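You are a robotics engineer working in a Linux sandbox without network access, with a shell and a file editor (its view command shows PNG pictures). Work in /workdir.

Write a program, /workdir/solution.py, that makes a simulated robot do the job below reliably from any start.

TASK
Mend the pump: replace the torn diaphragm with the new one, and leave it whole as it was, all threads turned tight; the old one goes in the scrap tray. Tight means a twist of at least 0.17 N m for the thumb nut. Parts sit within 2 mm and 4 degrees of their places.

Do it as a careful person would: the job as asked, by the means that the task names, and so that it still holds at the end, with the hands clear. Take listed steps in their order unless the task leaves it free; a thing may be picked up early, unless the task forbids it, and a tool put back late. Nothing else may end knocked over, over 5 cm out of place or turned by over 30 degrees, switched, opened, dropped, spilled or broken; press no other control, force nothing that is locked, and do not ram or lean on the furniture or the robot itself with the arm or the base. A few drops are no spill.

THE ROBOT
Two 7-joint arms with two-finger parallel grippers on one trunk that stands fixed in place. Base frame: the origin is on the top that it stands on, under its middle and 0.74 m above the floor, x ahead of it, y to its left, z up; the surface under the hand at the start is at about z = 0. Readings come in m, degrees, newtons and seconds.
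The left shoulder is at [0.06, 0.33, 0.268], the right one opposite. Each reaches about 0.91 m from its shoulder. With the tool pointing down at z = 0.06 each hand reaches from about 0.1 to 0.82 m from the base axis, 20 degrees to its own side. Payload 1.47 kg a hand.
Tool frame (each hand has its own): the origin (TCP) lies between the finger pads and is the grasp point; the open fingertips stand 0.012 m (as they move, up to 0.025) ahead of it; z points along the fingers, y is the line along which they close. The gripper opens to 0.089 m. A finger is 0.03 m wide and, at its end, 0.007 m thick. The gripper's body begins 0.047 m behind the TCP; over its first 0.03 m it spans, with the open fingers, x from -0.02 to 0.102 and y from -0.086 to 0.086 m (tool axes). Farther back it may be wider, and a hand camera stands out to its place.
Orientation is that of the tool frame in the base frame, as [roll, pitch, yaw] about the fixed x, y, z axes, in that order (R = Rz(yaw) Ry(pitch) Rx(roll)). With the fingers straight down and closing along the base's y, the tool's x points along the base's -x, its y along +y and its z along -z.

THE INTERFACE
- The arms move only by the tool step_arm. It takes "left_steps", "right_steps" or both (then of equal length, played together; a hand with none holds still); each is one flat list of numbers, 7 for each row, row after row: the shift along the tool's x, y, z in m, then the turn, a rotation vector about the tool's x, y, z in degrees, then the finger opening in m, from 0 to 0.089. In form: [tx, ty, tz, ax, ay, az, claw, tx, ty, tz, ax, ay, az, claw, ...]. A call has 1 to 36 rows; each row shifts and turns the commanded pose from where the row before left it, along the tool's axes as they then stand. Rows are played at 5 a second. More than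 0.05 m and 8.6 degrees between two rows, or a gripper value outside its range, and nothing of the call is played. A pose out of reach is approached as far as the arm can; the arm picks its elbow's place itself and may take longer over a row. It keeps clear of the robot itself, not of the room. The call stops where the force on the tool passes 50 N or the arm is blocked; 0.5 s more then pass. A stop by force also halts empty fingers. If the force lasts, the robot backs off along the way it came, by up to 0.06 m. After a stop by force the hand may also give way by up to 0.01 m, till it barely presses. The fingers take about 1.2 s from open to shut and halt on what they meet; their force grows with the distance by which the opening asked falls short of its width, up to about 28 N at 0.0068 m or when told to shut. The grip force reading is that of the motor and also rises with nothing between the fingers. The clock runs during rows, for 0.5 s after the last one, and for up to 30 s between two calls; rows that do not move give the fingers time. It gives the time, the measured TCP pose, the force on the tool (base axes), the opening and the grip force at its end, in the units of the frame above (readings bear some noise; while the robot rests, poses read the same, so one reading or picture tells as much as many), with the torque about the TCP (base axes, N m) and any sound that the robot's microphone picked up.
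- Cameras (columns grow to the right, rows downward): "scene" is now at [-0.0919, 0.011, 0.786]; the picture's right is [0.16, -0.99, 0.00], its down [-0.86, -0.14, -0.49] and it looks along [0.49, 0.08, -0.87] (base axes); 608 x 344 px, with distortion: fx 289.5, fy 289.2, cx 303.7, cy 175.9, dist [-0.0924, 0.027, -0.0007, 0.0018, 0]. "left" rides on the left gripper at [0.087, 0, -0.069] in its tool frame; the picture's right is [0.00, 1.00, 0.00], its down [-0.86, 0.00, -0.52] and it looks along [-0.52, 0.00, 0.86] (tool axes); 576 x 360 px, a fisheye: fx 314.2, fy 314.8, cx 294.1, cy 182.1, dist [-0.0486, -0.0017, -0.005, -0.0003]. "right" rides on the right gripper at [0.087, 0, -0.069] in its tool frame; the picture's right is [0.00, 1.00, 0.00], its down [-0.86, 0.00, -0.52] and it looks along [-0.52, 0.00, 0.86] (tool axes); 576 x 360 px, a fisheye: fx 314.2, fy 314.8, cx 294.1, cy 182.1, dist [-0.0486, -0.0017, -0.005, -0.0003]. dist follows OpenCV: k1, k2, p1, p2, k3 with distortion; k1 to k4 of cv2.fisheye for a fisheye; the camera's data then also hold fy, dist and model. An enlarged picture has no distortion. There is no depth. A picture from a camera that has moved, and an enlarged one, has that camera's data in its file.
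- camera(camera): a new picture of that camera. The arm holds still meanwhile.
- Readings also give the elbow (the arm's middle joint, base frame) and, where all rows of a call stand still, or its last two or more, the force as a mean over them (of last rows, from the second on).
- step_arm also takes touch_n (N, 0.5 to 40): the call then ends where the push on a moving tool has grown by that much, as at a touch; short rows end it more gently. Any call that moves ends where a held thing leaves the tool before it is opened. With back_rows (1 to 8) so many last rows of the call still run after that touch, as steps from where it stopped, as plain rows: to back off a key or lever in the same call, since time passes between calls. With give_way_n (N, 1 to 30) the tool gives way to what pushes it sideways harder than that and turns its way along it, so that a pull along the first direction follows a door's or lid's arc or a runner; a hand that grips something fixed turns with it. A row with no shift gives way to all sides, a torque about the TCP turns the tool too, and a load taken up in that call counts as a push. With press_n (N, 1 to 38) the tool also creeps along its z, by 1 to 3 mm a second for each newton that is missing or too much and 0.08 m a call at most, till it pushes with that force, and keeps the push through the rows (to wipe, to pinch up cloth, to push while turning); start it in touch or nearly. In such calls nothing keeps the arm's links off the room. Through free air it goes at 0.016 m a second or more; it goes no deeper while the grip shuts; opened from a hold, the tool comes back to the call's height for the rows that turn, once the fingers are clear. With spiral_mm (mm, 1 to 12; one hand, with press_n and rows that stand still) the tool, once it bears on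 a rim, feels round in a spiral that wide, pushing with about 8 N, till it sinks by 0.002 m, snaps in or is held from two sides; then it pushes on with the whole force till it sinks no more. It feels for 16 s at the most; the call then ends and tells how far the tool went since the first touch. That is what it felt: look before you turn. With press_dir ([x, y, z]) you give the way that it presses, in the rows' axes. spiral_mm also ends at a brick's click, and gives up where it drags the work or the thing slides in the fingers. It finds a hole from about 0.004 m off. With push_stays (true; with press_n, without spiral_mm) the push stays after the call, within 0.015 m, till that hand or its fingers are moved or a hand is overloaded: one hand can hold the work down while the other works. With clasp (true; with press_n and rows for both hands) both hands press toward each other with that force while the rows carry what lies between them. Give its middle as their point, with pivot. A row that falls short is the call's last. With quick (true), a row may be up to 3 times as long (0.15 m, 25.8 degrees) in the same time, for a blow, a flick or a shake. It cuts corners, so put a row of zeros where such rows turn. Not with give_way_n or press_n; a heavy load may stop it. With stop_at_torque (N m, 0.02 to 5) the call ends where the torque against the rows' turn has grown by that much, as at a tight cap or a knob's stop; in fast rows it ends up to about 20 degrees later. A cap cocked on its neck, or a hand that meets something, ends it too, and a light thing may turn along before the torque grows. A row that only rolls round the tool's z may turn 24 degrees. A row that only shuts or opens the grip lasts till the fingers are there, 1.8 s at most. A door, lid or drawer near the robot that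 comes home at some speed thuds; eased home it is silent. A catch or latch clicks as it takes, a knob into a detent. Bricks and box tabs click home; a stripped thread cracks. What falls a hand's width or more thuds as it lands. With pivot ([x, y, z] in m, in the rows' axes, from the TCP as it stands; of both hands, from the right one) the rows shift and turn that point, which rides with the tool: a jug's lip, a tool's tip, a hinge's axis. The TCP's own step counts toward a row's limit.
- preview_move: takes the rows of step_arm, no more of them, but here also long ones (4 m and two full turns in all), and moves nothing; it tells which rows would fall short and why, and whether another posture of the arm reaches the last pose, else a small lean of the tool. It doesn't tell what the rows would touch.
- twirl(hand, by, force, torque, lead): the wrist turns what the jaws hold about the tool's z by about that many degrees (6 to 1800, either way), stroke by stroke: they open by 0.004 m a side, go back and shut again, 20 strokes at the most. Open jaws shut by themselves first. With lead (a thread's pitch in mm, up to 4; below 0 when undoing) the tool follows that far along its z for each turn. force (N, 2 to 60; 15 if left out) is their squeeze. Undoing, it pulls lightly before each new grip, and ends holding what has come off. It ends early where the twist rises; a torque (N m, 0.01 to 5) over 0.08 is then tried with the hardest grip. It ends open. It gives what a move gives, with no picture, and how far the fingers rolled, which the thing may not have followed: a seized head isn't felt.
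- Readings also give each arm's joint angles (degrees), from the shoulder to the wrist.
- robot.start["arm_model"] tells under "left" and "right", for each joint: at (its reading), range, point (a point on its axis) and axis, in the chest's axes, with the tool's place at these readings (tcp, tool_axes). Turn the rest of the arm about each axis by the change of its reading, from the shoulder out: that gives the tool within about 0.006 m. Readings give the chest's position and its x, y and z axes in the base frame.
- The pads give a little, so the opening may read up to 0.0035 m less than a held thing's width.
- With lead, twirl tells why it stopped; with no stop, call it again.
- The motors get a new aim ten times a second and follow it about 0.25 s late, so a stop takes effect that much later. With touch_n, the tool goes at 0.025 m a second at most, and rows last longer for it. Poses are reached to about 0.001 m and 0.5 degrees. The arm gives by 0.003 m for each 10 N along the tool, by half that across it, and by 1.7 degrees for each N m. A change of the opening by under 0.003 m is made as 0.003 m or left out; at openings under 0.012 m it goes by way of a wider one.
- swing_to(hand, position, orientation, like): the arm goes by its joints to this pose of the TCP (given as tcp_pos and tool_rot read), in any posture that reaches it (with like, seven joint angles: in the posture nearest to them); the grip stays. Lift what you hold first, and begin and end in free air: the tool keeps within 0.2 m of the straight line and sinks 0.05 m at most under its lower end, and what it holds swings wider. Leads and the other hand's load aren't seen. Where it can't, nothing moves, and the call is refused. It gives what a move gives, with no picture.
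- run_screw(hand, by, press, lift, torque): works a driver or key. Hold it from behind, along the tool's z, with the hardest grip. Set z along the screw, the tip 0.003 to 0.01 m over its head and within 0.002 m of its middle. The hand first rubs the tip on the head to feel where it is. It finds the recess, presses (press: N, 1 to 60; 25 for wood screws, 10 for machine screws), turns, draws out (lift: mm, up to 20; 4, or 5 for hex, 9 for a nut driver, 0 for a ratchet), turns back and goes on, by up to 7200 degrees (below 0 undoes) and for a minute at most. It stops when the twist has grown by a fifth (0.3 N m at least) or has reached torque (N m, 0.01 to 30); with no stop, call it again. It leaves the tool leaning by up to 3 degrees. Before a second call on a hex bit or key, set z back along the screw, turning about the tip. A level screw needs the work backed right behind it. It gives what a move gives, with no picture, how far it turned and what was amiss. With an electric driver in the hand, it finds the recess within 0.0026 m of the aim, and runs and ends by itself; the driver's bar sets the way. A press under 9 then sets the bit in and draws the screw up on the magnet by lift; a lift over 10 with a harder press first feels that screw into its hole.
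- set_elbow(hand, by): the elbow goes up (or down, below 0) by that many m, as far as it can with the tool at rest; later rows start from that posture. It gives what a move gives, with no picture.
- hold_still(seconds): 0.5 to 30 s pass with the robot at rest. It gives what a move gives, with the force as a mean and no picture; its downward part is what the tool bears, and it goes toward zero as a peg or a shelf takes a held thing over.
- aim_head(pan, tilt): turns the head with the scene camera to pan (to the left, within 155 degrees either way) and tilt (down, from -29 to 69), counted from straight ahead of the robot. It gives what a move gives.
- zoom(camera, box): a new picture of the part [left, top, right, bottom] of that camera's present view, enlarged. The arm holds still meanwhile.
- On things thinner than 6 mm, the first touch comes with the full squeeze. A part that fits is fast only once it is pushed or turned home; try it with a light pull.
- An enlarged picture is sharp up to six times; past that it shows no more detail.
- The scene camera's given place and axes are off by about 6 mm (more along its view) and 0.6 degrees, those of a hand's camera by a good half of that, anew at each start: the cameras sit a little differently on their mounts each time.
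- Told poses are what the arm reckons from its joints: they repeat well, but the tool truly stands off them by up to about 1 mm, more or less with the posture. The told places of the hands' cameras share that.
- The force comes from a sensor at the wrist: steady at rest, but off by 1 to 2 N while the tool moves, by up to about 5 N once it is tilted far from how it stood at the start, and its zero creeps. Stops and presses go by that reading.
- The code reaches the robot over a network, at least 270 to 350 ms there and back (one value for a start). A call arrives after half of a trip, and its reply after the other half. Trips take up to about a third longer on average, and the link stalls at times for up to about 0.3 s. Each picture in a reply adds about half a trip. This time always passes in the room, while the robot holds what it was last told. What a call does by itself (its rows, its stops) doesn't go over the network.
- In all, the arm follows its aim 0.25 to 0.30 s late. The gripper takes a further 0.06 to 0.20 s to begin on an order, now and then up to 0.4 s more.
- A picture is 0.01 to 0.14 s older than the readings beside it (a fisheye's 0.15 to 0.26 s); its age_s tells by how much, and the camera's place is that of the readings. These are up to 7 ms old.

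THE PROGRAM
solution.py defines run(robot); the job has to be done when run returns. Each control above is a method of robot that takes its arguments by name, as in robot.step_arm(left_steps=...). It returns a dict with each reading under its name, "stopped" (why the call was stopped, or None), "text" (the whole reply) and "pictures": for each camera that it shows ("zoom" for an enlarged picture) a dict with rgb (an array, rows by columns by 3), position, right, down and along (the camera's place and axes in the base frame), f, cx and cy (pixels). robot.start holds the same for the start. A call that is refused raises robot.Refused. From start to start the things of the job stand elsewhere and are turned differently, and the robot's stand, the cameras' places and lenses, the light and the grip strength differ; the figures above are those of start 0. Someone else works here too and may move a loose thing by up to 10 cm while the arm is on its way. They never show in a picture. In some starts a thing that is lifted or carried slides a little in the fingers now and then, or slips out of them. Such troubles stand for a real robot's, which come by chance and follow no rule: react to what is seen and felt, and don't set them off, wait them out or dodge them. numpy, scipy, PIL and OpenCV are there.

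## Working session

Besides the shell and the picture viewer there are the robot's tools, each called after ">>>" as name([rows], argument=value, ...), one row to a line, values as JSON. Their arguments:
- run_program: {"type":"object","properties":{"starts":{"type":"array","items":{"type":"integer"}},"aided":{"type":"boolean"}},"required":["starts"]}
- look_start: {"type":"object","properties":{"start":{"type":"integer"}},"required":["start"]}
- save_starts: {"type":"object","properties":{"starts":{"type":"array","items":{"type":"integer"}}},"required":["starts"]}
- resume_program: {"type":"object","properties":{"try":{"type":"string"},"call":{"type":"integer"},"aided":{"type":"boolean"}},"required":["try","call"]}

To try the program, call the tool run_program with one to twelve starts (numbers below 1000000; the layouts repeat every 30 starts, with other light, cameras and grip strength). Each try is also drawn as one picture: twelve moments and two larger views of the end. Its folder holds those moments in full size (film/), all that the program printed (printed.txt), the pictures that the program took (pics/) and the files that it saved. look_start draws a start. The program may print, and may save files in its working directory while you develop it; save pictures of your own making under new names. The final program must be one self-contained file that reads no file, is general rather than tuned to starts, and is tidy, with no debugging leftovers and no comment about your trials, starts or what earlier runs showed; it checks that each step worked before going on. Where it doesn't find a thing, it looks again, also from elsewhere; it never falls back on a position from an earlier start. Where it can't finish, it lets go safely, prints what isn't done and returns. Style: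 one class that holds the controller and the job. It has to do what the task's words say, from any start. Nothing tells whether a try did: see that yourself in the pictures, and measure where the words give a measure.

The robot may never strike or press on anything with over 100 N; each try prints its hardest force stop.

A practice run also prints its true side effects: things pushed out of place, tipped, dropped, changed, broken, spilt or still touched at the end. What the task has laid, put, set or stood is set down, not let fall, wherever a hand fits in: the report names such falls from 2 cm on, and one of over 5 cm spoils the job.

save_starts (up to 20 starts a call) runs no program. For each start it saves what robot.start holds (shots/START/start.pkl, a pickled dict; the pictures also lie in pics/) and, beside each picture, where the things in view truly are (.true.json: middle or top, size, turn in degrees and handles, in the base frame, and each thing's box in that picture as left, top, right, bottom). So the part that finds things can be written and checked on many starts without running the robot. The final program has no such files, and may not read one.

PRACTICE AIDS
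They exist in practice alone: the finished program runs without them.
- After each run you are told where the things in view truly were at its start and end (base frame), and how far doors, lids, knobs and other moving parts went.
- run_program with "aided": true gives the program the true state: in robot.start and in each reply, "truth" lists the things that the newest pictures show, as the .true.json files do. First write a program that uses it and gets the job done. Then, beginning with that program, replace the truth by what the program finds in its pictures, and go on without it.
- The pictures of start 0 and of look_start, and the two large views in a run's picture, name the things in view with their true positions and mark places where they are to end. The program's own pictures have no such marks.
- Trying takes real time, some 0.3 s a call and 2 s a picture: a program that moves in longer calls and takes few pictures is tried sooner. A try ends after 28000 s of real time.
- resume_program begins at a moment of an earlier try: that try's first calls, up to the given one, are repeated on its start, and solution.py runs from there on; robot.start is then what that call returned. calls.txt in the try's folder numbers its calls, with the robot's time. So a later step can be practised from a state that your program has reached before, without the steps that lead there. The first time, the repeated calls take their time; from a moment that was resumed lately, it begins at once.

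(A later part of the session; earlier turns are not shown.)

```bash
cd /workdir && sed -n 420,880p main.py
```

```text
    def look(self, middle, radius, camera=None):
        """An enlarged picture of a ball of that radius, with the maps that finding needs."""
        camera = camera or self.hand
        if camera == "scene":
            lens = self.robot.camera(camera=camera)["pictures"][camera]
            pose = self.scene_shift @ self.told_pose(lens)
        else:
            self.call("hold_still", seconds=0.5)
            lens = self.robot.start["pictures"][camera]
            pose = self.tool() @ self.mount[camera]
        ray = apply(inv(pose), np.array([middle]))[0]
        size = np.array(lens["rgb"].shape[1::-1])
        centre = lens["f"] * np.arctan2(ray[:2], ray[2]) + (lens["cx"], lens["cy"])
        half = np.clip(lens["f"] * np.arctan(radius / norm(ray)), 30, size[1] / 2)
        centre = np.clip(centre, half, size - half)
        box = [int(value) for value in (*(centre - half), *(centre + half))]
        picture = self.robot.zoom(camera=camera, box=box)["pictures"]["zoom"]
        view = Record(camera=camera, pose=pose, tool=self.tool(), gap=float(self.read("finger_gap")),
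                      rgb=picture["rgb"].astype(np.float32), f=picture["f"],
                      centre=np.array([picture["cx"], picture["cy"]]))
        self.prepare(view)
        return view

    def prepare(self, view):
        """Marks what the gripper hides and sorts the colours, relative to the bench's own."""
        view.hidden = np.zeros(view.rgb.shape[:2], np.float32)
        if view.camera != "scene":
            for solid in self.fingers(view.gap):
                self.cover(view, view.hidden, apply(view.tool, corners_of(solid)))
        red, green, blue = np.log(cv2.GaussianBlur(view.rgb, (0, 0), 1) + 4).transpose(2, 0, 1)
        tones = np.dstack([red - green, blue - green, green])
        if view.camera not in self.bench_colour:
            usual = np.median(tones[::4, ::4], axis=(0, 1))
            self.bench_colour[view.camera] = np.median(tones[norm((tones - usual)[..., :2], axis=2) < 0.2], axis=0)
        warm, cool, light = (tones - self.bench_colour[view.camera]).transpose(2, 0, 1)
        grey = ramp(cool, 0.04, 0.16) * ramp(warm, -0.6, -0.45)
        colours = dict(bench=ramp(abs(warm), 0.2, 0.12) * ramp(abs(cool), 0.26, 0.16) * ramp(light, -1.1, -0.8),
                       red=ramp(warm, 0.28, 0.45) * ramp(cool, -0.5, -0.3),
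                       brass=ramp(cool, -0.25, -0.5),
                       blue=ramp(warm, -0.4, -0.6),
                       slate=ramp(cool, 0.25, 0.42) * ramp(light, -0.1, -0.4),
                       dark=grey * ramp(light, -0.3, -0.6),
                       pale=grey * ramp(light, -0.8, -0.5))
        view.colours = {name: (share * (1 - view.hidden)).astype(np.float32) for name, share in colours.items()}

    @staticmethod
    def project(view, points):
        return view.f * points[..., :2] / np.maximum(points[..., 2:], 0.01) + view.centre

    def cover(self, view, mask, points):
        pixels = self.project(view, apply(inv(view.pose), points))
        cv2.fillConvexPoly(mask, cv2.convexHull(pixels.round().astype(np.int32)), 1)

    @staticmethod
    def sample(image, pixels, outside=0):
        flat = pixels.reshape(-1, *pixels.shape[-2:]).astype(np.float32)
        values = cv2.remap(image, flat, None, cv2.INTER_LINEAR, borderValue=outside)
        return values.reshape(pixels.shape[:-1] + image.shape[2:])

    def contrast(self, view, pixels, normals, blur):
        """The step in colour across the given directions at these pixels, in grey levels."""
        smooth = cv2.GaussianBlur(view.rgb, (0, 0), blur)
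        slopes = [self.sample(cv2.Sobel(smooth, -1, 1 - axis, axis), pixels) * normals[..., axis, None]
                  for axis in (0, 1)]
        return norm(slopes[0] + slopes[1], axis=-1) * blur / 4

    def visible_edges(self, view, thing, seen):
        """The edge points in sight of a thing at a pose in the camera's frame, and their normals."""
        clear = ~shadowed(thing.solids, thing.edges, inv(seen)[:3, 3])
        points = apply(seen, thing.edges)
        pixels = self.project(view, points)
        in_tool = apply(inv(view.tool) @ view.pose, points)
        between_fingers = (abs(in_tool[:, 1]) < view.gap / 2) & (view.camera != "scene")
        covered = self.sample(view.hidden, pixels, outside=2)
        clear &= (covered < 0.5) | ((covered < 1.01) & between_fingers)
        tangents = self.project(view, apply(seen, thing.edges + 0.1 * MM * thing.tangents)) - pixels
        normals = tangents[:, ::-1] * (1, -1) / (norm(tangents, axis=1)[:, None] + 1e-9)
        return thing.edges[clear], normals[clear]

    def snap(self, view, thing, poses, tolerance):
        """Of many poses close together, the one whose edges lie best on the picture's."""
        seen = inv(view.pose) @ poses
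        usual = seen[len(seen) // 2]
        edges, normals = self.visible_edges(view, thing, usual)
        if len(edges) < 10:
            return poses[len(poses) // 2]
        blur = np.clip(tolerance * view.f / usual[2, 3], 1, 8)
        step = self.contrast(view, self.project(view, apply(seen, edges)), normals, blur)
        return poses[(step / (step + 20)).mean(1).argmax()]

    def match(self, view, thing, seen, reach):
        """Looks across each edge of the thing for the picture's edge, up to reach away."""
        edges, normals = self.visible_edges(view, thing, seen)
        if len(edges) < 10:
            return None
        points = apply(seen, edges)
        scale = view.f / points[:, 2]
        offsets = np.linspace(-1, 1, 41) * np.maximum(reach * scale, 3)[:, None]
        pixels = self.project(view, points)[:, None] + offsets[..., None] * normals[:, None]
        step = self.contrast(view, pixels, normals[:, None], 1.2)
        best = (step * np.exp(-np.linspace(-0.6, 0.6, 41) ** 2)).argmax(1)
        rows = np.arange(len(edges))
        weight = step[rows, best] / (step[rows, best] + 12) * (best % 40 > 0)
        return Record(edges=edges, normals=normals, pixels=pixels[rows, best], weight=weight, scale=scale)

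    def fit(self, views, thing, seen_at, spread, first=None):
        """Adjusts numbers until the thing's edges lie on those of the pictures.

        seen_at(numbers, view) is the thing's pose in that camera's frame, spread how far each
        number may well be from zero. Returns the numbers and how well each edge point agrees.
        """
        spread = np.array(spread, float)
        numbers = np.zeros(len(spread))

        def errors(trial):
            return np.concatenate([
                ((self.project(view, apply(seen_at(trial * spread, view), m.edges)) - m.pixels) * m.normals).sum(1)
                / m.scale for view, m in zip(views, matches)]) / MM

        for reach in (2.5, 1.8, 1.2, 0.8):
            poses = first or [seen_at(numbers * spread, view) for view in views]
            matches = [self.match(view, thing, seen, reach * MM) for view, seen in zip(views, poses)]
            if None in matches:
                return numbers * spread, np.zeros(1)
            strength = np.concatenate([m.weight for m in matches])
            blur = np.concatenate([np.maximum(0.25, 0.6 / m.scale / MM) for m in matches])
            for width in (8, 4, 2, 1) if first else (reach / 2, reach / 3):
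                error = errors(numbers)
                slopes = np.array([errors(numbers + 0.01 * unit) - error for unit in np.eye(len(spread))]) / 0.01
                weighted = slopes * strength / (1 + (error / width) ** 2)
                numbers -= np.linalg.solve(weighted @ slopes.T + np.eye(len(spread)), weighted @ error + numbers)
            first = None
        return numbers * spread, strength * np.exp(-0.5 * (errors(numbers) / blur) ** 2)

    def settle(self, views, thing, pose, spread):
        """Fits a pose to pictures; spread holds three shifts and three turns in the base's axes."""
        middle = frame(apply(pose, thing.middle)[0])

        def moved(numbers):
            return middle @ frame(numbers[:3], numbers[3:]) @ inv(middle) @ pose

        numbers, agreements = self.fit(views, thing, lambda x, view: inv(view.pose) @ moved(x), spread)
        return moved(numbers), agreements

    def snap_near(self, view, thing, pose, reach):
        """Shifts and turns a pose in plan to where the edges lie best, within reach."""
        step = max(reach / 12, MM / 2)
        middle = frame(apply(pose, thing.middle)[0])
        turns = np.array([upright((0, 0, 0), yaw) for yaw in (span(5, 2.5) if thing.period else [0])])
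        nearby = np.repeat(turns[None], len(span(reach, step)) ** 2, axis=0)
        nearby[..., :2, 3] = np.array(list(product(span(reach, step), repeat=2)))[:, None]
        return self.snap(view, thing, middle @ nearby.reshape(-1, 4, 4) @ inv(middle) @ pose, 0.7 * step)

    def home_in(self, view, thing, pose, reach, depth=0.0):
        """Finds a thing by its edges within reach of a pose in plan; depth frees its height."""
        pose, agreements = self.settle([view], thing, self.snap_near(view, thing, pose, reach),
                                       (5 * MM, 5 * MM, depth, 0, 0, 5 if thing.period else 0))
        return pose, agreements.mean()

    @staticmethod
    def skin(thing, rest):
        """Points on top of a thing lying in a way, grouped by colour, and a ring just outside it."""
        plan = np.array(list(product(span(thing.radius * 1.5, thing.radius / 12), repeat=2)))
        height, index = top_of(thing, rest, plan)
        colours = np.array([solid.colour for solid in thing.solids] + [None])[index]
        groups = {colour: np.c_[plan, height][colours == colour] for colour in set(colours) - {None}}
        inside = (index >= 0).astype(np.uint8).reshape(int(np.sqrt(len(plan))), -1)
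        distance = cv2.distanceTransform(1 - inside, cv2.DIST_L2, 3).ravel()
        ring = np.c_[plan, np.full(len(plan), np.median(height[index >= 0]))][(distance > 1.5) & (distance < 3.5)]
        total = sum(np.sqrt(len(points)) for points in groups.values())
        patches = [(colour, points, np.sqrt(len(points)) / total) for colour, points in groups.items()]
        return [(colour, apply(inv(rest), points[::len(points) // 40 + 1]), weight)
                for colour, points, weight in patches + [(thing.colour, ring, -0.5)]]

    def likeness(self, views, skin, poses):
        """How well the pictures' colours suit a thing at each of these poses, up to 1."""
        return sum(weight * self.sample(view.colours[colour],
                                        self.project(view, apply(inv(view.pose) @ poses, points))).mean(-1)
                   for view in views for colour, points, weight in skin) / len(views)

    def guesses(self, views, thing, near, radius, rest, relief=None):
        """The poses within radius of a place at which the colours suit a thing lying in that way.

        It rests on the relief, or else at the height of the place.
        """
        skin = self.skin(thing, rest)
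        step = max(min(thing.radius / 8, 8 * MM), radius / 70)
        plan = np.array(list(product(span(radius, step), repeat=2))) + near[:2]
        symmetry = thing.period if abs(rest[2, 2]) > 0.99 else 360
        layers = []
        for yaw in np.arange(0, symmetry or 1, 7.5 if thing.period else 20):
            turned = upright((0, 0, 0), yaw) @ rest
            floor = np.full(len(plan), near[2])
            if relief is not None:
                points = apply(turned, thing.edges[::len(thing.edges) // 60 + 1])
                floor = (self.on_bench(relief, plan[:, None] + points[:, :2]) - points[:, 2]).max(1)
            layers.append(np.repeat(turned[None], len(plan), axis=0))
            layers[-1][:, :3, 3] += np.c_[plan, floor]
        scores = np.array([self.likeness(views, skin, layer) for layer in layers])
        found = []
        while len(found) < 3 and scores.max() > 0.25:
            layer, place = np.unravel_index(scores.argmax(), scores.shape)
            found.append(Record(pose=layers[layer][place], likeness=scores.max(), skin=skin, reach=1.5 * step))
            scores[:, norm(plan - plan[place], axis=1) < thing.radius * 0.7] = 0
        return found

    def note(self, thing, pose):
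        """Takes a pose as the thing's; of two that look the same, the one nearer to the last."""
        if thing.period == 180 and thing.pose is not None and pose[:3, 0] @ thing.pose[:3, 0] < 0:
            pose = pose @ frame(turn=(0, 0, 180))
        thing.pose, thing.lost = pose, False

    def find(self, view, thing, near, radius):
        """Updates an upright thing's pose from one picture. Returns whether it was seen."""
        found = []
        for guess in self.guesses([view], thing, near, radius, np.eye(4)):
            pose, agreement = self.home_in(view, thing, guess.pose, guess.reach)
            likeness = self.likeness([view], guess.skin, pose)
            if likeness > 0.35 and agreement > 0.25:
                found.append((likeness + agreement, pose))
        if found:
            self.note(thing, max(found, key=lambda entry: entry[0])[1])
        return bool(found)

    @staticmethod
    def rests(thing):
        """Ways in which a thing may lie, each with its middle over the origin."""
        tilts = (20, 44, 65, 90, 115, 142, 160) if thing.handles else ()
        turns = [(0, 0, 0), (0, 180, 0)] + [(0, tilt, 0) for tilt in tilts]
        turns += [(tilt, 0, 0) for tilt in tilts if thing.period]
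        for turn in turns if thing.handles else turns[:1]:
            pose = frame(turn=turn)
            yield frame((*-apply(pose, thing.middle)[0, :2], -apply(pose, thing.edges)[:, 2].min())) @ pose

    def recognise(self, views, thing, near, radius):
        """Finds a thing lying in any way in pictures from several sides. Returns whether it is there."""
        relief = cv2.morphologyEx(self.relief(thing, clutter=False), cv2.MORPH_OPEN, np.ones((4, 4)))
        guesses = [guess for rest in self.rests(thing)
                   for guess in self.guesses(views, thing, near, radius, rest, relief)[:2]]
        guesses.sort(key=lambda guess: -guess.likeness)
        poses = [self.snap_near(views[0], thing, guess.pose, guess.reach) for guess in guesses[:14]]
        if thing.handles and norm(self.seat_of(thing)[:2, 3] - near[:2]) < radius:
            poses += [raised(self.seat_of(thing), rise) for rise in (0, 3 * MM, 6 * MM)]
        others = [other for other in self.things if other is not thing and other.pose is not None]
        best, best_score = None, 0
        for pose in poses:
            for _ in range(2):
                pose, agreements = self.settle(views, thing, pose, (4 * MM,) * 3 + (8,) * 3)
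            middle = apply(pose, thing.middle)
            likeness = self.likeness(views, self.skin(thing, frame(-middle[0] * (1, 1, 0)) @ pose), pose)
            score = likeness + 4 * (agreements - 0.2).sum() / len(thing.edges) / len(views)
            possible = (apply(pose, thing.edges)[:, 2].min() > -2.5 * MM and
                        all(norm(apply(other.pose, other.middle) - middle) > 6 * MM for other in others))
            if possible and likeness > 0.35 and agreements.mean() > 0.3 and score > best_score:
                best, best_score = pose, score
        if best is not None:
            level = turn_between(best[:3, 2], (0, 0, 1)) * (tilt_of(best) < 3)
            self.note(thing, frame(best[:3, 3], level) @ frame(-best[:3, 3]) @ best)
        return best is not None

    def spots(self, view, thing, near, radius):
        """Places within radius where a picture shows the thing's colour, those of no known thing first."""
        known = np.zeros_like(view.hidden)
        for other in self.things:
            if other is not thing and other.pose is not None:
                for solid in other.solids:
                    if (solid.colour == "brass") == (thing.colour == "brass"):
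                        self.cover(view, known, apply(other.pose, corners_of(solid)))
        share = view.colours[thing.colour] * (1 - 0.6 * cv2.dilate(known, np.ones((7, 7))))
        ground = np.dstack([BENCH, self.relief(thing, clutter=False) + thing.middle[0, 2]])
        plan = self.sample(share, self.project(view, apply(inv(view.pose), ground))) * np.where(self.clutter, 0.4, 1)
        size = thing.radius / CELL
        scores = cv2.GaussianBlur(plan, (0, 0), size / 2) - 0.6 * cv2.GaussianBlur(plan, (0, 0), 1.5 * size)
        scores[norm(BENCH - near[:2], axis=2) > radius] = 0
        while scores.max() > 0.12:
            place = ground[np.unravel_index(scores.argmax(), scores.shape)]
            scores[norm(BENCH - place[:2], axis=2) < 0.03] = 0
            yield place

    # ------------------------------------------------------------------ room on the bench

    @staticmethod
    def cells(plan):
        cells = np.clip(np.rint((plan - BENCH[0, 0]) / CELL).astype(int), 0, np.array(BENCH.shape[1::-1]) - 1)
        return cells[..., 1], cells[..., 0]

    def on_bench(self, grid, plan):
        return grid[self.cells(plan)]

    def relief(self, without, clutter=True):
        """The height of everything on the bench but one thing."""
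        heights = self.clutter * clutter
        for thing in self.things:
            if thing is not without and thing is not self.held and thing.pose is not None:
                near = norm(BENCH - apply(thing.pose, thing.middle)[0, :2], axis=2) < thing.radius + 3 * CELL
                heights[near] = np.maximum(heights[near], top_of(thing, thing.pose, BENCH[near], CELL / 3)[0])
        return heights

    def map_clutter(self, view):
        """Takes whatever is neither bare bench nor a known thing as an obstacle; big ones as tall."""
        bare = view.colours["bench"].copy()
        for thing in (self.whole_pump, self.tray, self.new):
            around = thing.corners[:, None] + 6 * MM * np.array(list(product((-1, 1), (-1, 1), (0,))))
            self.cover(view, bare, apply(thing.pose, around.reshape(-1, 3)))
        ground = np.dstack([BENCH, np.zeros(BENCH.shape[:2])])
        taken = self.sample(bare, self.project(view, apply(inv(view.pose), ground))) < 0.5
        taken = cv2.morphologyEx(taken.astype(np.uint8), cv2.MORPH_OPEN, np.ones((3, 3), np.uint8))
        big = cv2.morphologyEx(cv2.morphologyEx(taken, cv2.MORPH_CLOSE, np.ones((5, 5), np.uint8)),
                               cv2.MORPH_OPEN, np.ones((25, 25), np.uint8))
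        self.clutter = np.where(big, 0.3, 0.05 * taken)

    @staticmethod
    def distance_to(obstacles):
        return cv2.distanceTransform((~obstacles).astype(np.uint8), cv2.DIST_L2, 5) * CELL

    def clearance(self, relief):
        """For each layer over the bench, the distance in plan to whatever reaches up into it."""
        return np.array([self.distance_to(relief > level - MM) for level in np.arange(0, TRAVEL_Z, LEVEL)])

    def room(self, clearance, points):
        """The least gap beside each set of points."""
        layers = np.clip(points[..., 2] // LEVEL, 0, len(clearance) - 1).astype(int)
        return clearance[(layers, *self.cells(points[..., :2]))].min(-1)

    def awkwardness(self, headings):
        """A cost for headings that wind the wrist far or swing the camera away from the robot."""
        wind = abs(wrap(headings - heading_of(self.tool()) + self.wind()))
        return 0.1 * ramp(wind, 30, 120) + 2 * ramp(wind, 120, 165) + 0.4 * ramp(abs(wrap(headings)), 90, 0)

    def tool_on(self, handle, pitch, depth):
        """The pose of the tool that grips a handle, in the thing's frame."""
        return handle.pose @ frame(turn=(0, pitch, 0)) @ frame((0, 0, depth - self.fingertip(handle.width)))

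    def grips(self, thing, pose):
        """The ways in which the hand has room to grip a thing lying at a pose, the best first.

        A plain one is from straight above an upright thing, as it is needed at the pump.
        """
        clearance, grips = self.clearance(self.relief(thing)), []
        turns = [upright((0, 0, 0), yaw) for yaw in np.arange(0, 360, thing.period or 15)]
        for handle in thing.handles:
            probes = self.hand_probes(handle.width, handle.opening)
            for turn, pitch, depth, roll in product(turns, handle.pitches, {handle.depth, MM}, {0, thing.period}):
                tool = pose @ turn @ self.tool_on(handle, pitch, depth) @ upright((0, 0, 0), roll)
                lean = norm(lean_of(tool))
                gap = self.room(clearance, apply(tool, probes)) if lean < 45 and abs(tool[2, 1]) < 0.45 else 0
                if gap and not (roll and pitch):
                    plain = handle.side == "above" and pitch == 0 and depth == handle.depth and lean < 0.5
                    cost = (self.awkwardness(heading_of(tool)) + ramp(gap, 0.02, 0) + (gap < 1.5 * CELL) + lean / 60
                            + abs(pitch) / 80 + 0.3 * (depth < handle.depth) + 1.5 * (not plain))
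                    grips.append(Record(tool=tool, handle=handle, plain=plain, cost=cost))
        return sorted(grips, key=lambda grip: grip.cost)

    def stance(self):
        """The tool pose that sets the held thing on the origin, as upright as the hand allows."""
        down = pointing_down((0, 0, 0), 0)
        turn = turn_between((down @ self.in_hand)[:3, 2], (0, 0, 1))
        for share in np.linspace(min(1, 60 / (norm(turn) + 1e-9)), 0, 13):
            tool = frame(turn=share * turn) @ down
            lowest = apply(tool @ self.in_hand, self.held.edges)[:, 2].min()
            hand = apply(tool, self.hand_probes(self.held_gap, self.held_gap + 0.016))[:, 2].min()
            if hand > lowest - 3 * MM:
                break
        return frame((*-apply(tool @ self.in_hand, self.held.middle)[0, :2], -min(lowest, hand))) @ tool

    def free_place(self, thing):
        """A pose on bare bench near the pump for the held thing, with room to take it up again."""
        relief, pump = self.relief(thing), self.pump.pose[:2, 3]
        free = self.distance_to(relief > 0)
        places = np.array(list(product(span(0.3, 0.012), repeat=2))) + pump
        around, ease = self.on_bench(free, places) - thing.radius, self.ease(self.hand, places)
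        possible = (around > 0.005) & (ease > 0)
        if not possible.any():
            raise RuntimeError(f"there is no room for the {thing.name}")
        places, around, ease = places[possible], around[possible], ease[possible]
        stances = [upright((0, 0, 0), heading) @ self.stance() for heading in np.arange(0, 360, 30)]
        clearance, probes = self.clearance(relief), self.hand_probes(thing.opening)
        gaps = np.array([self.room(clearance, np.c_[places, 0 * ease][:, None]
                                   + np.maximum(apply(stance, probes), (-1, -1, LEVEL))) for stance in stances])
        way = np.linspace(pump, places, 12, axis=1)
        passed_over = (self.on_bench(free, way) < thing.radius).sum(1) / 12 * norm(places - pump, axis=1)
        cost = (self.awkwardness(np.arange(0, 360, 30))[:, None] + 3 * ramp(gaps, 0.025, 0) + ramp(around, 0.04, 0)
                + ramp(ease, 0.06, 0) + 2 * norm(places - pump, axis=1) + 8 * passed_over)
        for _ in range(4 * TRIES):
            heading, place = np.unravel_index(cost.argmin(), cost.shape)
            tool = frame((*places[place], 0)) @ stances[heading]
            if self.reaches(tool):
                return tool @ self.in_hand
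            cost[heading] += 5 * (norm(places - places[place], axis=1) < 0.06)
        raise RuntimeError(f"no free place for the {thing.name} is within reach")

    # ------------------------------------------------------------------ getting to know the bench

    def scan_bench(self):
        """Finds the pump, the tray and the new diaphragm with the scene camera."""
        wanted = [self.whole_pump, self.tray, self.new]
        for pan, tilt in ((0, 60), (30, 58), (-30, 58), (0, 45)):
            self.call("aim_head", pan=pan, tilt=tilt)
            middle = np.array([0.25, 0.3 * np.sin(np.radians(pan)), 0])
            view = self.look(middle, 0.33, "scene")
            for thing in wanted:
                if thing.pose is None:
                    self.find(view, thing, middle, 0.3)
            if all(thing.pose is not None for thing in wanted):
                return view
        missing = [thing.name for thing in wanted if thing.pose is None]
        raise RuntimeError("could not find the " + " and the ".join(missing))

    def survey(self):
        """Views the pump from all round, to get its pose and the hand camera's true mounting."""
        pump, hand = self.whole_pump, self.hand
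        for start in (135, 115):
            views, poses = [], []
            for turn, height in ((0, 0.2), (85, 0.15), (170, 0.2), (255, 0.15)):
                heading = yaw_of(self.tool()) + start - turn - self.wind()
                go = self.move if turn else self.travel
                go(pointing_down(pump.pose[:3, 3] + (0, 0, height), heading))
                view = self.look(pump.pose[:3, 3] + (0, 0, 0.05), 0.1 if views else 0.16)
                pose, agreement = self.home_in(view, pump, pump.pose, 0.03, depth=4 * MM)
                if agreement > 0.4:
                    views.append(view)
                    poses.append(pose)
            if len(views) < 3:
                continue
            guess = upright((*np.mean([pose[:2, 3] for pose in poses], axis=0), 0), yaw_of(poses[0]))
            numbers, agreements = self.fit(
                views, pump, lambda x, v: inv(v.pose @ frame(x[:3], x[3:6])) @ guess @ upright((*x[6:8], 0), x[8]),
                [4 * MM] * 3 + [0.3] * 3 + [0.02, 0.02, 5], [inv(v.pose) @ pose for v, pose in zip(views, poses)])
            if agreements.mean() > 0.25:
                self.mount[hand] = self.mount[hand] @ frame(numbers[:3], numbers[3:6])
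                pump.pose = self.pump_for[hand] = guess @ upright((*numbers[6:8], 0), numbers[8])
                return
        raise RuntimeError("could not measure the pump")

    def get_bearings(self):
        for hand in SIDE:
            self.hand = hand
            self.rest()
        view = self.scan_bench()
        rough = self.whole_pump.pose
        places = [thing.pose[:3, 3] for thing in (self.whole_pump, self.tray, self.new)]
        for hand in sorted(SIDE, key=lambda hand: self.ease(hand, places).min()):
            self.use(hand)
            self.survey()
        self.use(self.hand)
        self.scene_shift = frame(self.pump.pose[:3, 3] - rough[:3, 3])
        view.pose = self.scene_shift @ view.pose
        for thing in (self.tray, self.new):
            thing.pose = self.scene_shift @ thing.pose
        for thing in (self.old, self.plate, self.head, *self.nuts):
            thing.pose = self.seat_of(thing)
        self.map_clutter(view)

    def examine(self, thing, place):
        """Views a place from all round, where the hand has room. Returns whether the thing is there."""
        self.use_hand_for(place)
        clearance, views = self.clearance(self.relief(thing)), []
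        tall = [other for other in self.things if other is not thing and other.pose is not None]
        for height, wind in product((max(TRAVEL_Z, place[2] + 0.085), 0.32), (135, 45, -45, -135)):
            goal = pointing_down((*place[:2], height), heading_of(self.tool()) + wind - self.wind())
            eye = (goal @ self.mount[self.hand])[None, :3, 3]
```

```bash
cd /workdir && sed -n 880,1335p main.py
```

```text
            eye = (goal @ self.mount[self.hand])[None, :3, 3]
            hidden = any(shadowed(other.solids, apply(inv(other.pose), place[None]), apply(inv(other.pose), eye)[0])[0]
                         for other in tall if other.pose[2, 3] + other.height > place[2] + 0.02)
            if (len(views) < (4 if height < 0.3 else 2) and not hidden
                    and self.room(clearance, apply(goal, self.hand_probes(0.089))) > 0.01 and self.travel(goal)):
                views.append(self.look(place, thing.radius + 0.045))
        return len(views) > 1 and self.recognise(views, thing, place, 0.035)

    def search(self, thing):
        """Looks for a thing that is not where it was, from one viewpoint after another."""
        near, tried = thing.pose[:3, 3] * (1, 1, 0), []
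        self.opening[self.hand] = 0.089
        for radius, turn in ((0.1, 0), (0.33, None), (0.25, 120), (0.25, -120), (0.45, None), (0.35, 0)):
            if turn is None:
                self.rest()
            else:
                over = np.clip(near[:2], (0.18, -0.25), (0.36, 0.25))
                self.travel(pointing_down((*over, 0.25), heading_of(self.tool()) + turn))
            view = self.look(near, radius, "scene" if turn is None else None)
            for place in islice(self.spots(view, thing, near, radius), 1 if radius < 0.2 else 3):
                if all(norm(place - before) > 0.02 for before in tried):
                    tried.append(place)
                    if self.examine(thing, place):
                        return
        raise RuntimeError(f"could not find the {thing.name}")

    # ------------------------------------------------------------------ taking and putting

    def standing(self, position, heading):
        """The held thing's upright pose at a position when the tool has that heading."""
        return upright(position, heading - yaw_of(inv(self.in_hand)))

    def grasp(self, handle):
        """Shuts the jaws. Returns whether they hold something of the handle's width."""
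        self.jaws(0.0)
        return abs(self.read("finger_gap") - handle.width) < 3 * MM

    def let_go(self, thing):
        opening = thing.opening
        if self.held:
            thing.pose, opening = self.tool() @ self.in_hand, max(opening, self.held_gap + 0.014)
        self.held = None
        self.jaws(opening)

    def still_held(self):
        """Checks the grip; a thing that has left it is to be looked for near the hand."""
        if self.held and self.read("finger_gap") < self.held_gap - 5 * MM:
            print(f"The {self.held.name} has left the fingers.")
            thing = self.held
            self.let_go(thing)
            thing.lost = True
        return self.held is not None

    def hold(self, thing, pose, clearness=1.0):
        """Notes how a gripped thing lies in the hand, and how well a picture agreed with that."""
        self.held, self.held_gap = thing, float(self.read("finger_gap"))
        self.in_hand, self.clearness = inv(self.tool()) @ pose, clearness

    def look_at(self, thing, pose, margin=0.012):
        return self.look(apply(pose, thing.middle)[0], thing.radius + margin)

    def check_hold(self):
        """Looks whether the held thing has slid between the pads, and if so measures it anew."""
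        thing = self.held
        view = self.look_at(thing, self.tool() @ self.in_hand)
        if not self.still_held():
            return False
        expected = view.tool @ self.in_hand
        pose, agreements = self.settle([view], thing, expected, (MM, MM, 0, 0, 0, 0))
        if norm(pose[:3, 3] - expected[:3, 3]) < 0.4 * MM and agreements.mean() > 0.75 * self.clearness:
            return True
        pads = frame((0, 0, 0.015))

        def slid(x, y, z, pitch):
            return view.tool @ pads @ frame((x, y, z), (0, pitch, 0)) @ inv(pads) @ self.in_hand

        slides = list(product(span(8 * MM, MM), [0], span(10 * MM, MM), span(20, 4)))
        poses = np.array([slid(*slide) for slide in slides])
        rough = slides[int(norm(poses - self.snap(view, thing, poses, 0.6 * MM), axis=(1, 2)).argmin())]
        numbers, agreements = self.fit([view], thing, lambda x, v: inv(v.pose) @ slid(*(rough + x)),
                                       (3 * MM, 0.5 * MM, 3 * MM, 6))
        self.hold(thing, slid(*(rough + numbers)), agreements.mean())
        print(f"The {thing.name} has slid in the fingers.")
        return True

    def seat_heading(self):
        """The heading at which the fingers pass between the studs, with the wrist least wound."""
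        headings = yaw_of(self.pump.pose) + np.array([-90, 90])
        return headings[self.awkwardness(headings).argmin()]

    def reach_down(self, grip):
        """Lowers the open hand round a thing. Returns whether nothing was in the way."""
        start = self.tool()
        self.move(raised(grip, start[2, 3] - grip[2, 3]))
        if self.move(grip, 4 * MM, touch_n=5):
            self.lift(start[2, 3] - self.tool()[2, 3])
            return False
        return True

    def draw_off(self, thing, pose):
        """Lifts a gripped thing clear of the studs; one that sticks is taken back down."""
        start = self.tool()
        self.hold(thing, pose)
        stopped = self.lift(TRAVEL_Z - start[2, 3], 0.008, touch_n=10)
        if self.still_held() and stopped:
            self.move(start, 4 * MM, touch_n=4)
        return not stopped

    def take_from_pump(self, thing):
        pose = upright((*self.seat_of(thing)[:2, 3], thing.pose[2, 3]), yaw_of(thing.pose))
        grip = pointing_down(pose[:3, 3] + (0, 0, thing.grip_z), self.seat_heading())
        self.opening[self.hand] = thing.opening
        return (self.travel(raised(grip, thing.height + 0.015)) and self.reach_down(grip)
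                and self.grasp(thing.handles[0]) and self.draw_off(thing, pose))

    def hover(self, thing, grip):
        """Brings the open hand low over a thing on the bench. Returns whether it got there."""
        self.opening[self.hand] = grip.handle.opening
        tips = apply(grip.tool, self.hand_probes(grip.handle.opening))[:, 2].min()
        top = apply(thing.pose, thing.edges)[:, 2].max()
        return self.travel(raised(grip.tool, max(HOVER_TIPS, top + 0.012) - tips))

    def take_from_bench(self, thing, grip):
        """Takes an upright thing, after a close look whether it is still there."""
        place, heading = thing.pose[:3, 3], yaw_of(grip.tool)
        thing.lost = True
        if not (self.hover(thing, grip) and self.find(self.look_at(thing, thing.pose, 0.025), thing, place, 0.02)):
            return False
        turn = wrap(yaw_of(thing.pose) + 90 - heading, 180) if thing.period else 0
        if norm(thing.pose[:3, 3] - place) > 0.012 or abs(turn) > 15:
            return False
        tool = pointing_down(thing.pose[:3, 3] + (0, 0, thing.grip_z), heading + turn)
        if not (self.reach_down(tool) and self.grasp(grip.handle)):
            thing.lost = True
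            return False
        self.hold(thing, *self.home_in(self.look_at(thing, thing.pose), thing, thing.pose, 3 * MM))
        return True

    def hand_over(self, thing):
        """Passes a thing that is held from below to the other hand, which grips it from above."""
        giver, taker = self.hand, "left" if self.hand == "right" else "right"
        level = frame((0.33, 0, 0.22), (-90 * SIDE[giver], 0, 0)) @ pointing_down((0, 0, 0), -90 * SIDE[giver])
        if not (self.travel(level) and self.still_held()):
            return
        pose, top = self.tool() @ self.in_hand, thing.handles[0]
        other_end = frame((0, -0.9 * apply(inv(self.in_hand), np.array([(0, 0, 0.025)]))[0, 1], 0))
        tools = [pose @ other_end @ upright((0, 0, 0), yaw) @ self.tool_on(top, 0, MM)
                 for yaw in np.arange(0, 360, thing.period or 5)]
        tool, back = max(tools, key=lambda tool: tool[2, 0]), frame((0, 0, -0.06))
        held, self.held, self.hand = self.held, None, taker
        self.opening[taker] = top.opening
        passed = self.travel(tool @ back) and not self.move(tool, 4 * MM, touch_n=5) and self.grasp(top)
        self.hand, leaving = (taker, giver) if passed else (giver, taker)
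        keeping, self.hand = self.hand, leaving
        self.jaws(0.089 if thing.period else 0.06)
        self.move(self.tool() @ back)
        self.rest()
        self.hand, self.held = keeping, held
        if passed:
            self.hold(thing, pose)

    def set_right(self, thing, grip):
        """Picks up a thing that lies badly and puts it on free bench, as upright as it can."""
        if self.hover(thing, grip) and self.reach_down(grip.tool) and self.grasp(grip.handle):
            if self.draw_off(thing, thing.pose) and grip.handle.side == "below":
                self.hand_over(thing)
            for _ in range(TRIES):
                if self.still_held():
                    self.put_on_bench(thing)
        thing.lost = True

    def take(self, thing, *other_stops):
        """Gets a thing into the hand, from wherever it is now and however it lies."""
        for _ in range(3 * TRIES):
            if thing.lost:
                self.search(thing)
            self.use_hand_for(*(stop.pose[:3, 3] for stop in (thing, self.pump, *other_stops)))
            taken = False
            if self.on_seat(thing):
                taken = self.unscrew(thing) if thing.threaded else self.take_from_pump(thing)
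                thing.lost = not taken
            else:
                grip = next((grip for grip in self.grips(thing, thing.pose)[:12] if self.reaches(grip.tool)), None)
                if grip is None:
                    self.use("left" if self.hand == "right" else "right")
                elif grip.plain:
                    taken = self.take_from_bench(thing, grip)
                else:
                    self.set_right(thing, grip)
            if taken and self.still_held():
                return
            self.still_held()
            self.let_go(thing)
        raise RuntimeError(f"could not take the {thing.name}")

    def carry_over(self, pose, height):
        """Brings the held thing to a height over a pose. Returns whether it is there."""
        arrived = self.travel(raised(pose, height) @ inv(self.in_hand))
        return self.still_held() and arrived

    def line_up(self, pose, height):
        """Brings the held thing exactly over a pose, also if it has slid on the way."""
        if not (self.carry_over(pose, height) and self.check_hold()):
            return False
        self.move(raised(pose, height) @ inv(self.in_hand))
        return self.still_held()

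    def height_over(self, pose):
        return (self.tool() @ self.in_hand)[2, 3] - pose[2, 3]

    def lower_onto(self, pose, stages=()):
        """Lowers the held thing till it touches. Returns how far over the pose that was.

        Each stage is a height over the pose and the pace down to it; the last bit is slow.
        """
        for height, pace in (*stages, (6 * MM, 4 * MM), (-7 * MM, MM)):
            if self.height_over(pose) > height + MM and self.move(raised(pose, height) @ inv(self.in_hand), pace, touch_n=4):
                break
        return self.height_over(pose)

    def set_down(self, pose):
        """Lowers the held thing onto a pose and lets go there. Returns whether it stands there."""
        thing = self.held
        height = self.lower_onto(pose)
        if not self.still_held() or height < -6 * MM or height > 9 * MM:
            return False
        self.let_go(thing)
        thing.pose = pose
        return True

    def seen_at(self, thing, tolerance):
        """Backs off from a thing just put down and looks whether it stands where it was put."""
        self.lift(max(0.04, TRAVEL_Z - self.tool()[2, 3]))
        seen, agreement = self.home_in(self.look_at(thing, thing.pose, 0.02), thing, thing.pose, tolerance + 2 * MM)
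        thing.lost = agreement < 0.2 or norm(seen[:3, 3] - thing.pose[:3, 3]) > tolerance
        return not thing.lost

    def put_on_bench(self, thing):
        pose = self.free_place(thing)
        if self.carry_over(pose, HOVER_TIPS) and self.set_down(pose):
            return True
        if self.held:
            self.clutter[norm(BENCH - pose[:2, 3], axis=2) < 0.02] = 0.05
        return False

    def tray_in_place(self):
        """Looks whether the tray is where it was known to be; if not, finds it."""
        before = self.tray.pose
        seen, agreement = self.home_in(self.look_at(self.tray, before, 0.02), self.tray, before, 0.01)
        if agreement > 0.25:
            self.tray.pose = seen
        else:
            self.search(self.tray)
        return norm(self.tray.pose[:3, 3] - before[:3, 3]) < 0.01

    def put_in_tray(self, thing):
        middle = self.tray.pose[:3, 3] + (0, 0, 4 * MM)
        grips = [grip for grip in self.grips(thing, upright(middle)) if grip.plain]
        pose = self.standing(middle, yaw_of(grips[0].tool if grips else self.tool()))
        return (self.carry_over(pose, HOVER_TIPS) and self.tray_in_place() and self.carry_over(pose, HOVER_TIPS)
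                and self.set_down(pose) and self.seen_at(thing, 0.01) and self.tray_in_place())

    def wiggle(self, radius):
        """Presses lightly on the held thing while the hand goes once round a small circle."""
        angles = np.linspace(0, 2 * np.pi, 13)
        way = radius * np.r_[[(0, 0, 0)], np.c_[np.cos(angles), np.sin(angles), 0 * angles], [(0, 0, 0)] * 6]
        self.play([frame(shift) for shift in np.diff(way, axis=0)], press_n=5)

    def work_home(self, pose, mouth):
        """Works a held part in that has stuck at the mouth or deeper. Returns whether it is home."""
        for radius in (0.7 * MM, 1.1 * MM, 1.5 * MM):
            if not self.still_held() or self.height_over(pose) < 2 * MM:
                break
            if self.height_over(pose) > mouth - MM:
                self.play([frame()] * 2, press_n=6, spiral_mm=4)
            else:
                self.wiggle(radius)
        return self.still_held() and self.height_over(pose) < 2 * MM

    def lay_aside(self):
        """Puts a part that did not go in on the bench, so that it is gripped afresh."""
        if self.still_held():
            self.lift(TRAVEL_Z - self.tool()[2, 3], 0.008)
        if self.still_held():
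            self.put_on_bench(self.held)

    def put_in_pump(self, thing):
        pose = self.seat_of(thing)
        if not thing.period:
            pose = self.standing(pose[:3, 3], self.seat_heading())
        tips = STUD_TOP - pose[2, 3]
        if not self.line_up(pose, tips + 0.014):
            return False
        mouth = tips if thing.period else 4 * MM
        self.lower_onto(pose, [(mouth + 3 * MM, 4 * MM), (mouth - 6 * MM, 1.2 * MM)])
        if not self.work_home(pose, mouth):
            self.lay_aside()
            return False
        self.let_go(thing)
        thing.pose = pose
        return self.seen_at(thing, 2 * MM)

    def bring(self, thing, put, *other_stops):
        for _ in range(TRIES):
            if self.held is None:
                self.take(thing, *other_stops)
            if put(thing):
                return
        raise RuntimeError(f"could not put the {thing.name} in its place")

    # ------------------------------------------------------------------ the thumb nuts

    def risen(self, nut):
        return nut.pose[2, 3] - self.seat_of(nut)[2, 3]

    def straddle(self, nut, wind):
        """Puts the open jaws round a nut on its stud, with the wrist wound ready."""
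        position = self.seat_of(nut)[:3, 3] + (0, 0, self.risen(nut) + nut.grip_z)
        self.opening[self.hand] = nut.opening
        if norm(self.tool()[:3, 3] - position) > 0.01:
            if not self.travel(pointing_down((*position[:2], TRAVEL_Z), yaw_of(self.tool()))):
                return False
        self.roll(self.wind() - wind)
        return self.reach_down(pointing_down(position, yaw_of(self.tool())))

    def holds_fast(self):
        """Whether the gripped nut resists a short pull; a free one is left a little higher."""
        before, force = self.tool(), self.read("wrist_force")[2]
        self.lift(4 * MM, 1.5 * MM)
        if self.read("wrist_force")[2] > force - 3.5:
            return False
        self.move(before)
        return True

    def stroke(self, nut, angle, **options):
        """Turns the gripped nut, going along with its thread."""
        risen = self.risen(nut)
        rise = np.clip(risen - THREAD_PITCH * angle / 360, -THREAD_PITCH, THREAD_LENGTH) - risen
        nut.pose = raised(nut.pose, rise)
        return self.roll(angle, -rise, **options)

    def swing_back(self, nut, wind):
        self.jaws(nut.opening - 0.006)
        self.roll(self.wind() - wind)

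    def unscrew(self, nut):
        """Turns a nut off its stud. Returns whether it is in the hand."""
        nut.pose = raised(self.seat_of(nut), np.clip(self.risen(nut), 0, THREAD_LENGTH))
        if not self.straddle(nut, -STROKE / 2):
            return False
        for _ in range(STROKES):
            if not self.grasp(nut.handles[0]):
                return False
            self.stroke(nut, -STROKE)
            if self.risen(nut) > THREAD_LENGTH - THREAD_PITCH / 2 and not self.holds_fast():
                return self.draw_off(nut, upright(self.tool()[:3, 3] - (0, 0, nut.grip_z)))
            self.swing_back(nut, -STROKE / 2)
        return False

    def start_thread(self, nut):
        """Sets the held nut on its stud and gives it a first turn. Returns whether it is on."""
        seat = self.seat_of(nut)
        tip = STUD_TOP - seat[2, 3]
        if not self.carry_over(self.standing(seat[:3, 3], yaw_of(self.tool())), tip + 0.024):
            return False
        self.roll(self.wind() - STROKE / 2)
        pose = self.standing(seat[:3, 3], yaw_of(self.tool()))
        if not self.line_up(pose, tip + 0.022):
            return False
        height = self.lower_onto(raised(pose, tip)) + tip
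        if self.still_held() and height > tip - 2 * MM:
            self.play([frame()] * 2, press_n=5, spiral_mm=3)
        if self.still_held():
            self.play([self.in_hand @ frame(turn=(0, 0, -8)) @ inv(self.in_hand)] * 36, press_n=4)
        if not (self.still_held() and 0 < self.height_over(seat) < tip - 2 * MM):
            self.lay_aside()
            return False
        self.let_go(nut)
        nut.pose = raised(seat, THREAD_LENGTH - THREAD_PITCH)
        return True

    def run_down(self, nut):
        """Turns a started nut down, slowly near the end. Returns whether it came tight there."""
        if not self.straddle(nut, STROKE / 2):
            return False
        for _ in range(STROKES):
            if not self.grasp(nut.handles[0]):
                break
            pace = 23.5 if self.risen(nut) > THREAD_PITCH / 2 else 8.4
            if self.stroke(nut, STROKE, pace=pace, stop_at_torque=0.14) and self.tighten(nut):
                return self.risen(nut) < 1.5 * THREAD_PITCH
            self.swing_back(nut, STROKE / 2)
        return False

    def tighten(self, nut):
        """Turns a nut on in small steps, reading the twist after each. Returns whether it is tight."""
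        self.swing_back(nut, 30)
        zero = self.read("wrist_torque")[2]
        twists, borne = [0, 0], 0
        gripped = self.grasp(nut.handles[0])
        while gripped and borne < TWIST_AIM and len(twists) < (32 if borne > 0.1 else 12):
            self.roll(3)
            twists.append(self.read("wrist_torque")[2] - zero)
            borne = max(borne, np.median(twists[-3:]))
        self.jaws(nut.opening)
        print(f"The {nut.name} bears a twist of {borne:.2f} N m.")
        return borne >= TWIST_LEAST

    def screw_on(self, nut):
        """Screws a nut on; one that does not come tight on the head is taken off and started anew."""
        for _ in range(TRIES):
            self.bring(nut, self.start_thread)
            nut.lost = not self.run_down(nut)
            self.let_go(nut)
            if not nut.lost:
                nut.pose = self.seat_of(nut)
                return
        raise RuntimeError(f"the {nut.name} did not come tight")

    # ------------------------------------------------------------------ the job

    def give_up(self):
        """Puts down what is in the hand, if it can, and gets the hands clear."""
        try:
            if self.still_held():
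                self.put_on_bench(self.held)
        except (RuntimeError, self.robot.Refused) as trouble:
            print("Could not put the part down:", trouble)
        if self.still_held() and not self.lift(-self.tool()[2, 3], 4 * MM, touch_n=4):
            print(f"The {self.held.name} is still in the hand.")
            return
        self.held = None
        self.jaws(min(float(self.read("finger_gap")) + 0.016, 0.089))

    def run(self):
        steps = [("find the parts", self.get_bearings, ())]
        steps += [(f"take off the {part.name}", self.bring, (part, self.put_on_bench))
                  for part in (*self.nuts, self.head, self.plate)]
        steps += [("lay the torn diaphragm in the tray", self.bring, (self.old, self.put_in_tray, self.tray))]
        steps += [(f"fit the {part.name}", self.bring, (part, self.put_in_pump))
                  for part in (self.new, self.plate, self.head)]
        steps += [(f"screw on the {nut.name}", self.screw_on, (nut,)) for nut in self.nuts]
        for number, (_, action, arguments) in enumerate(steps):
            try:
                action(*arguments)
            except (RuntimeError, self.robot.Refused) as trouble:
                print(f"Stopped: {trouble}. Not done:", "; ".join(step[0] for step in steps[number:]))
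                self.give_up()
                break
        else:
            print("The pump is mended.")
        self.rest()


def run(robot):
    PumpMender(robot).run()
```

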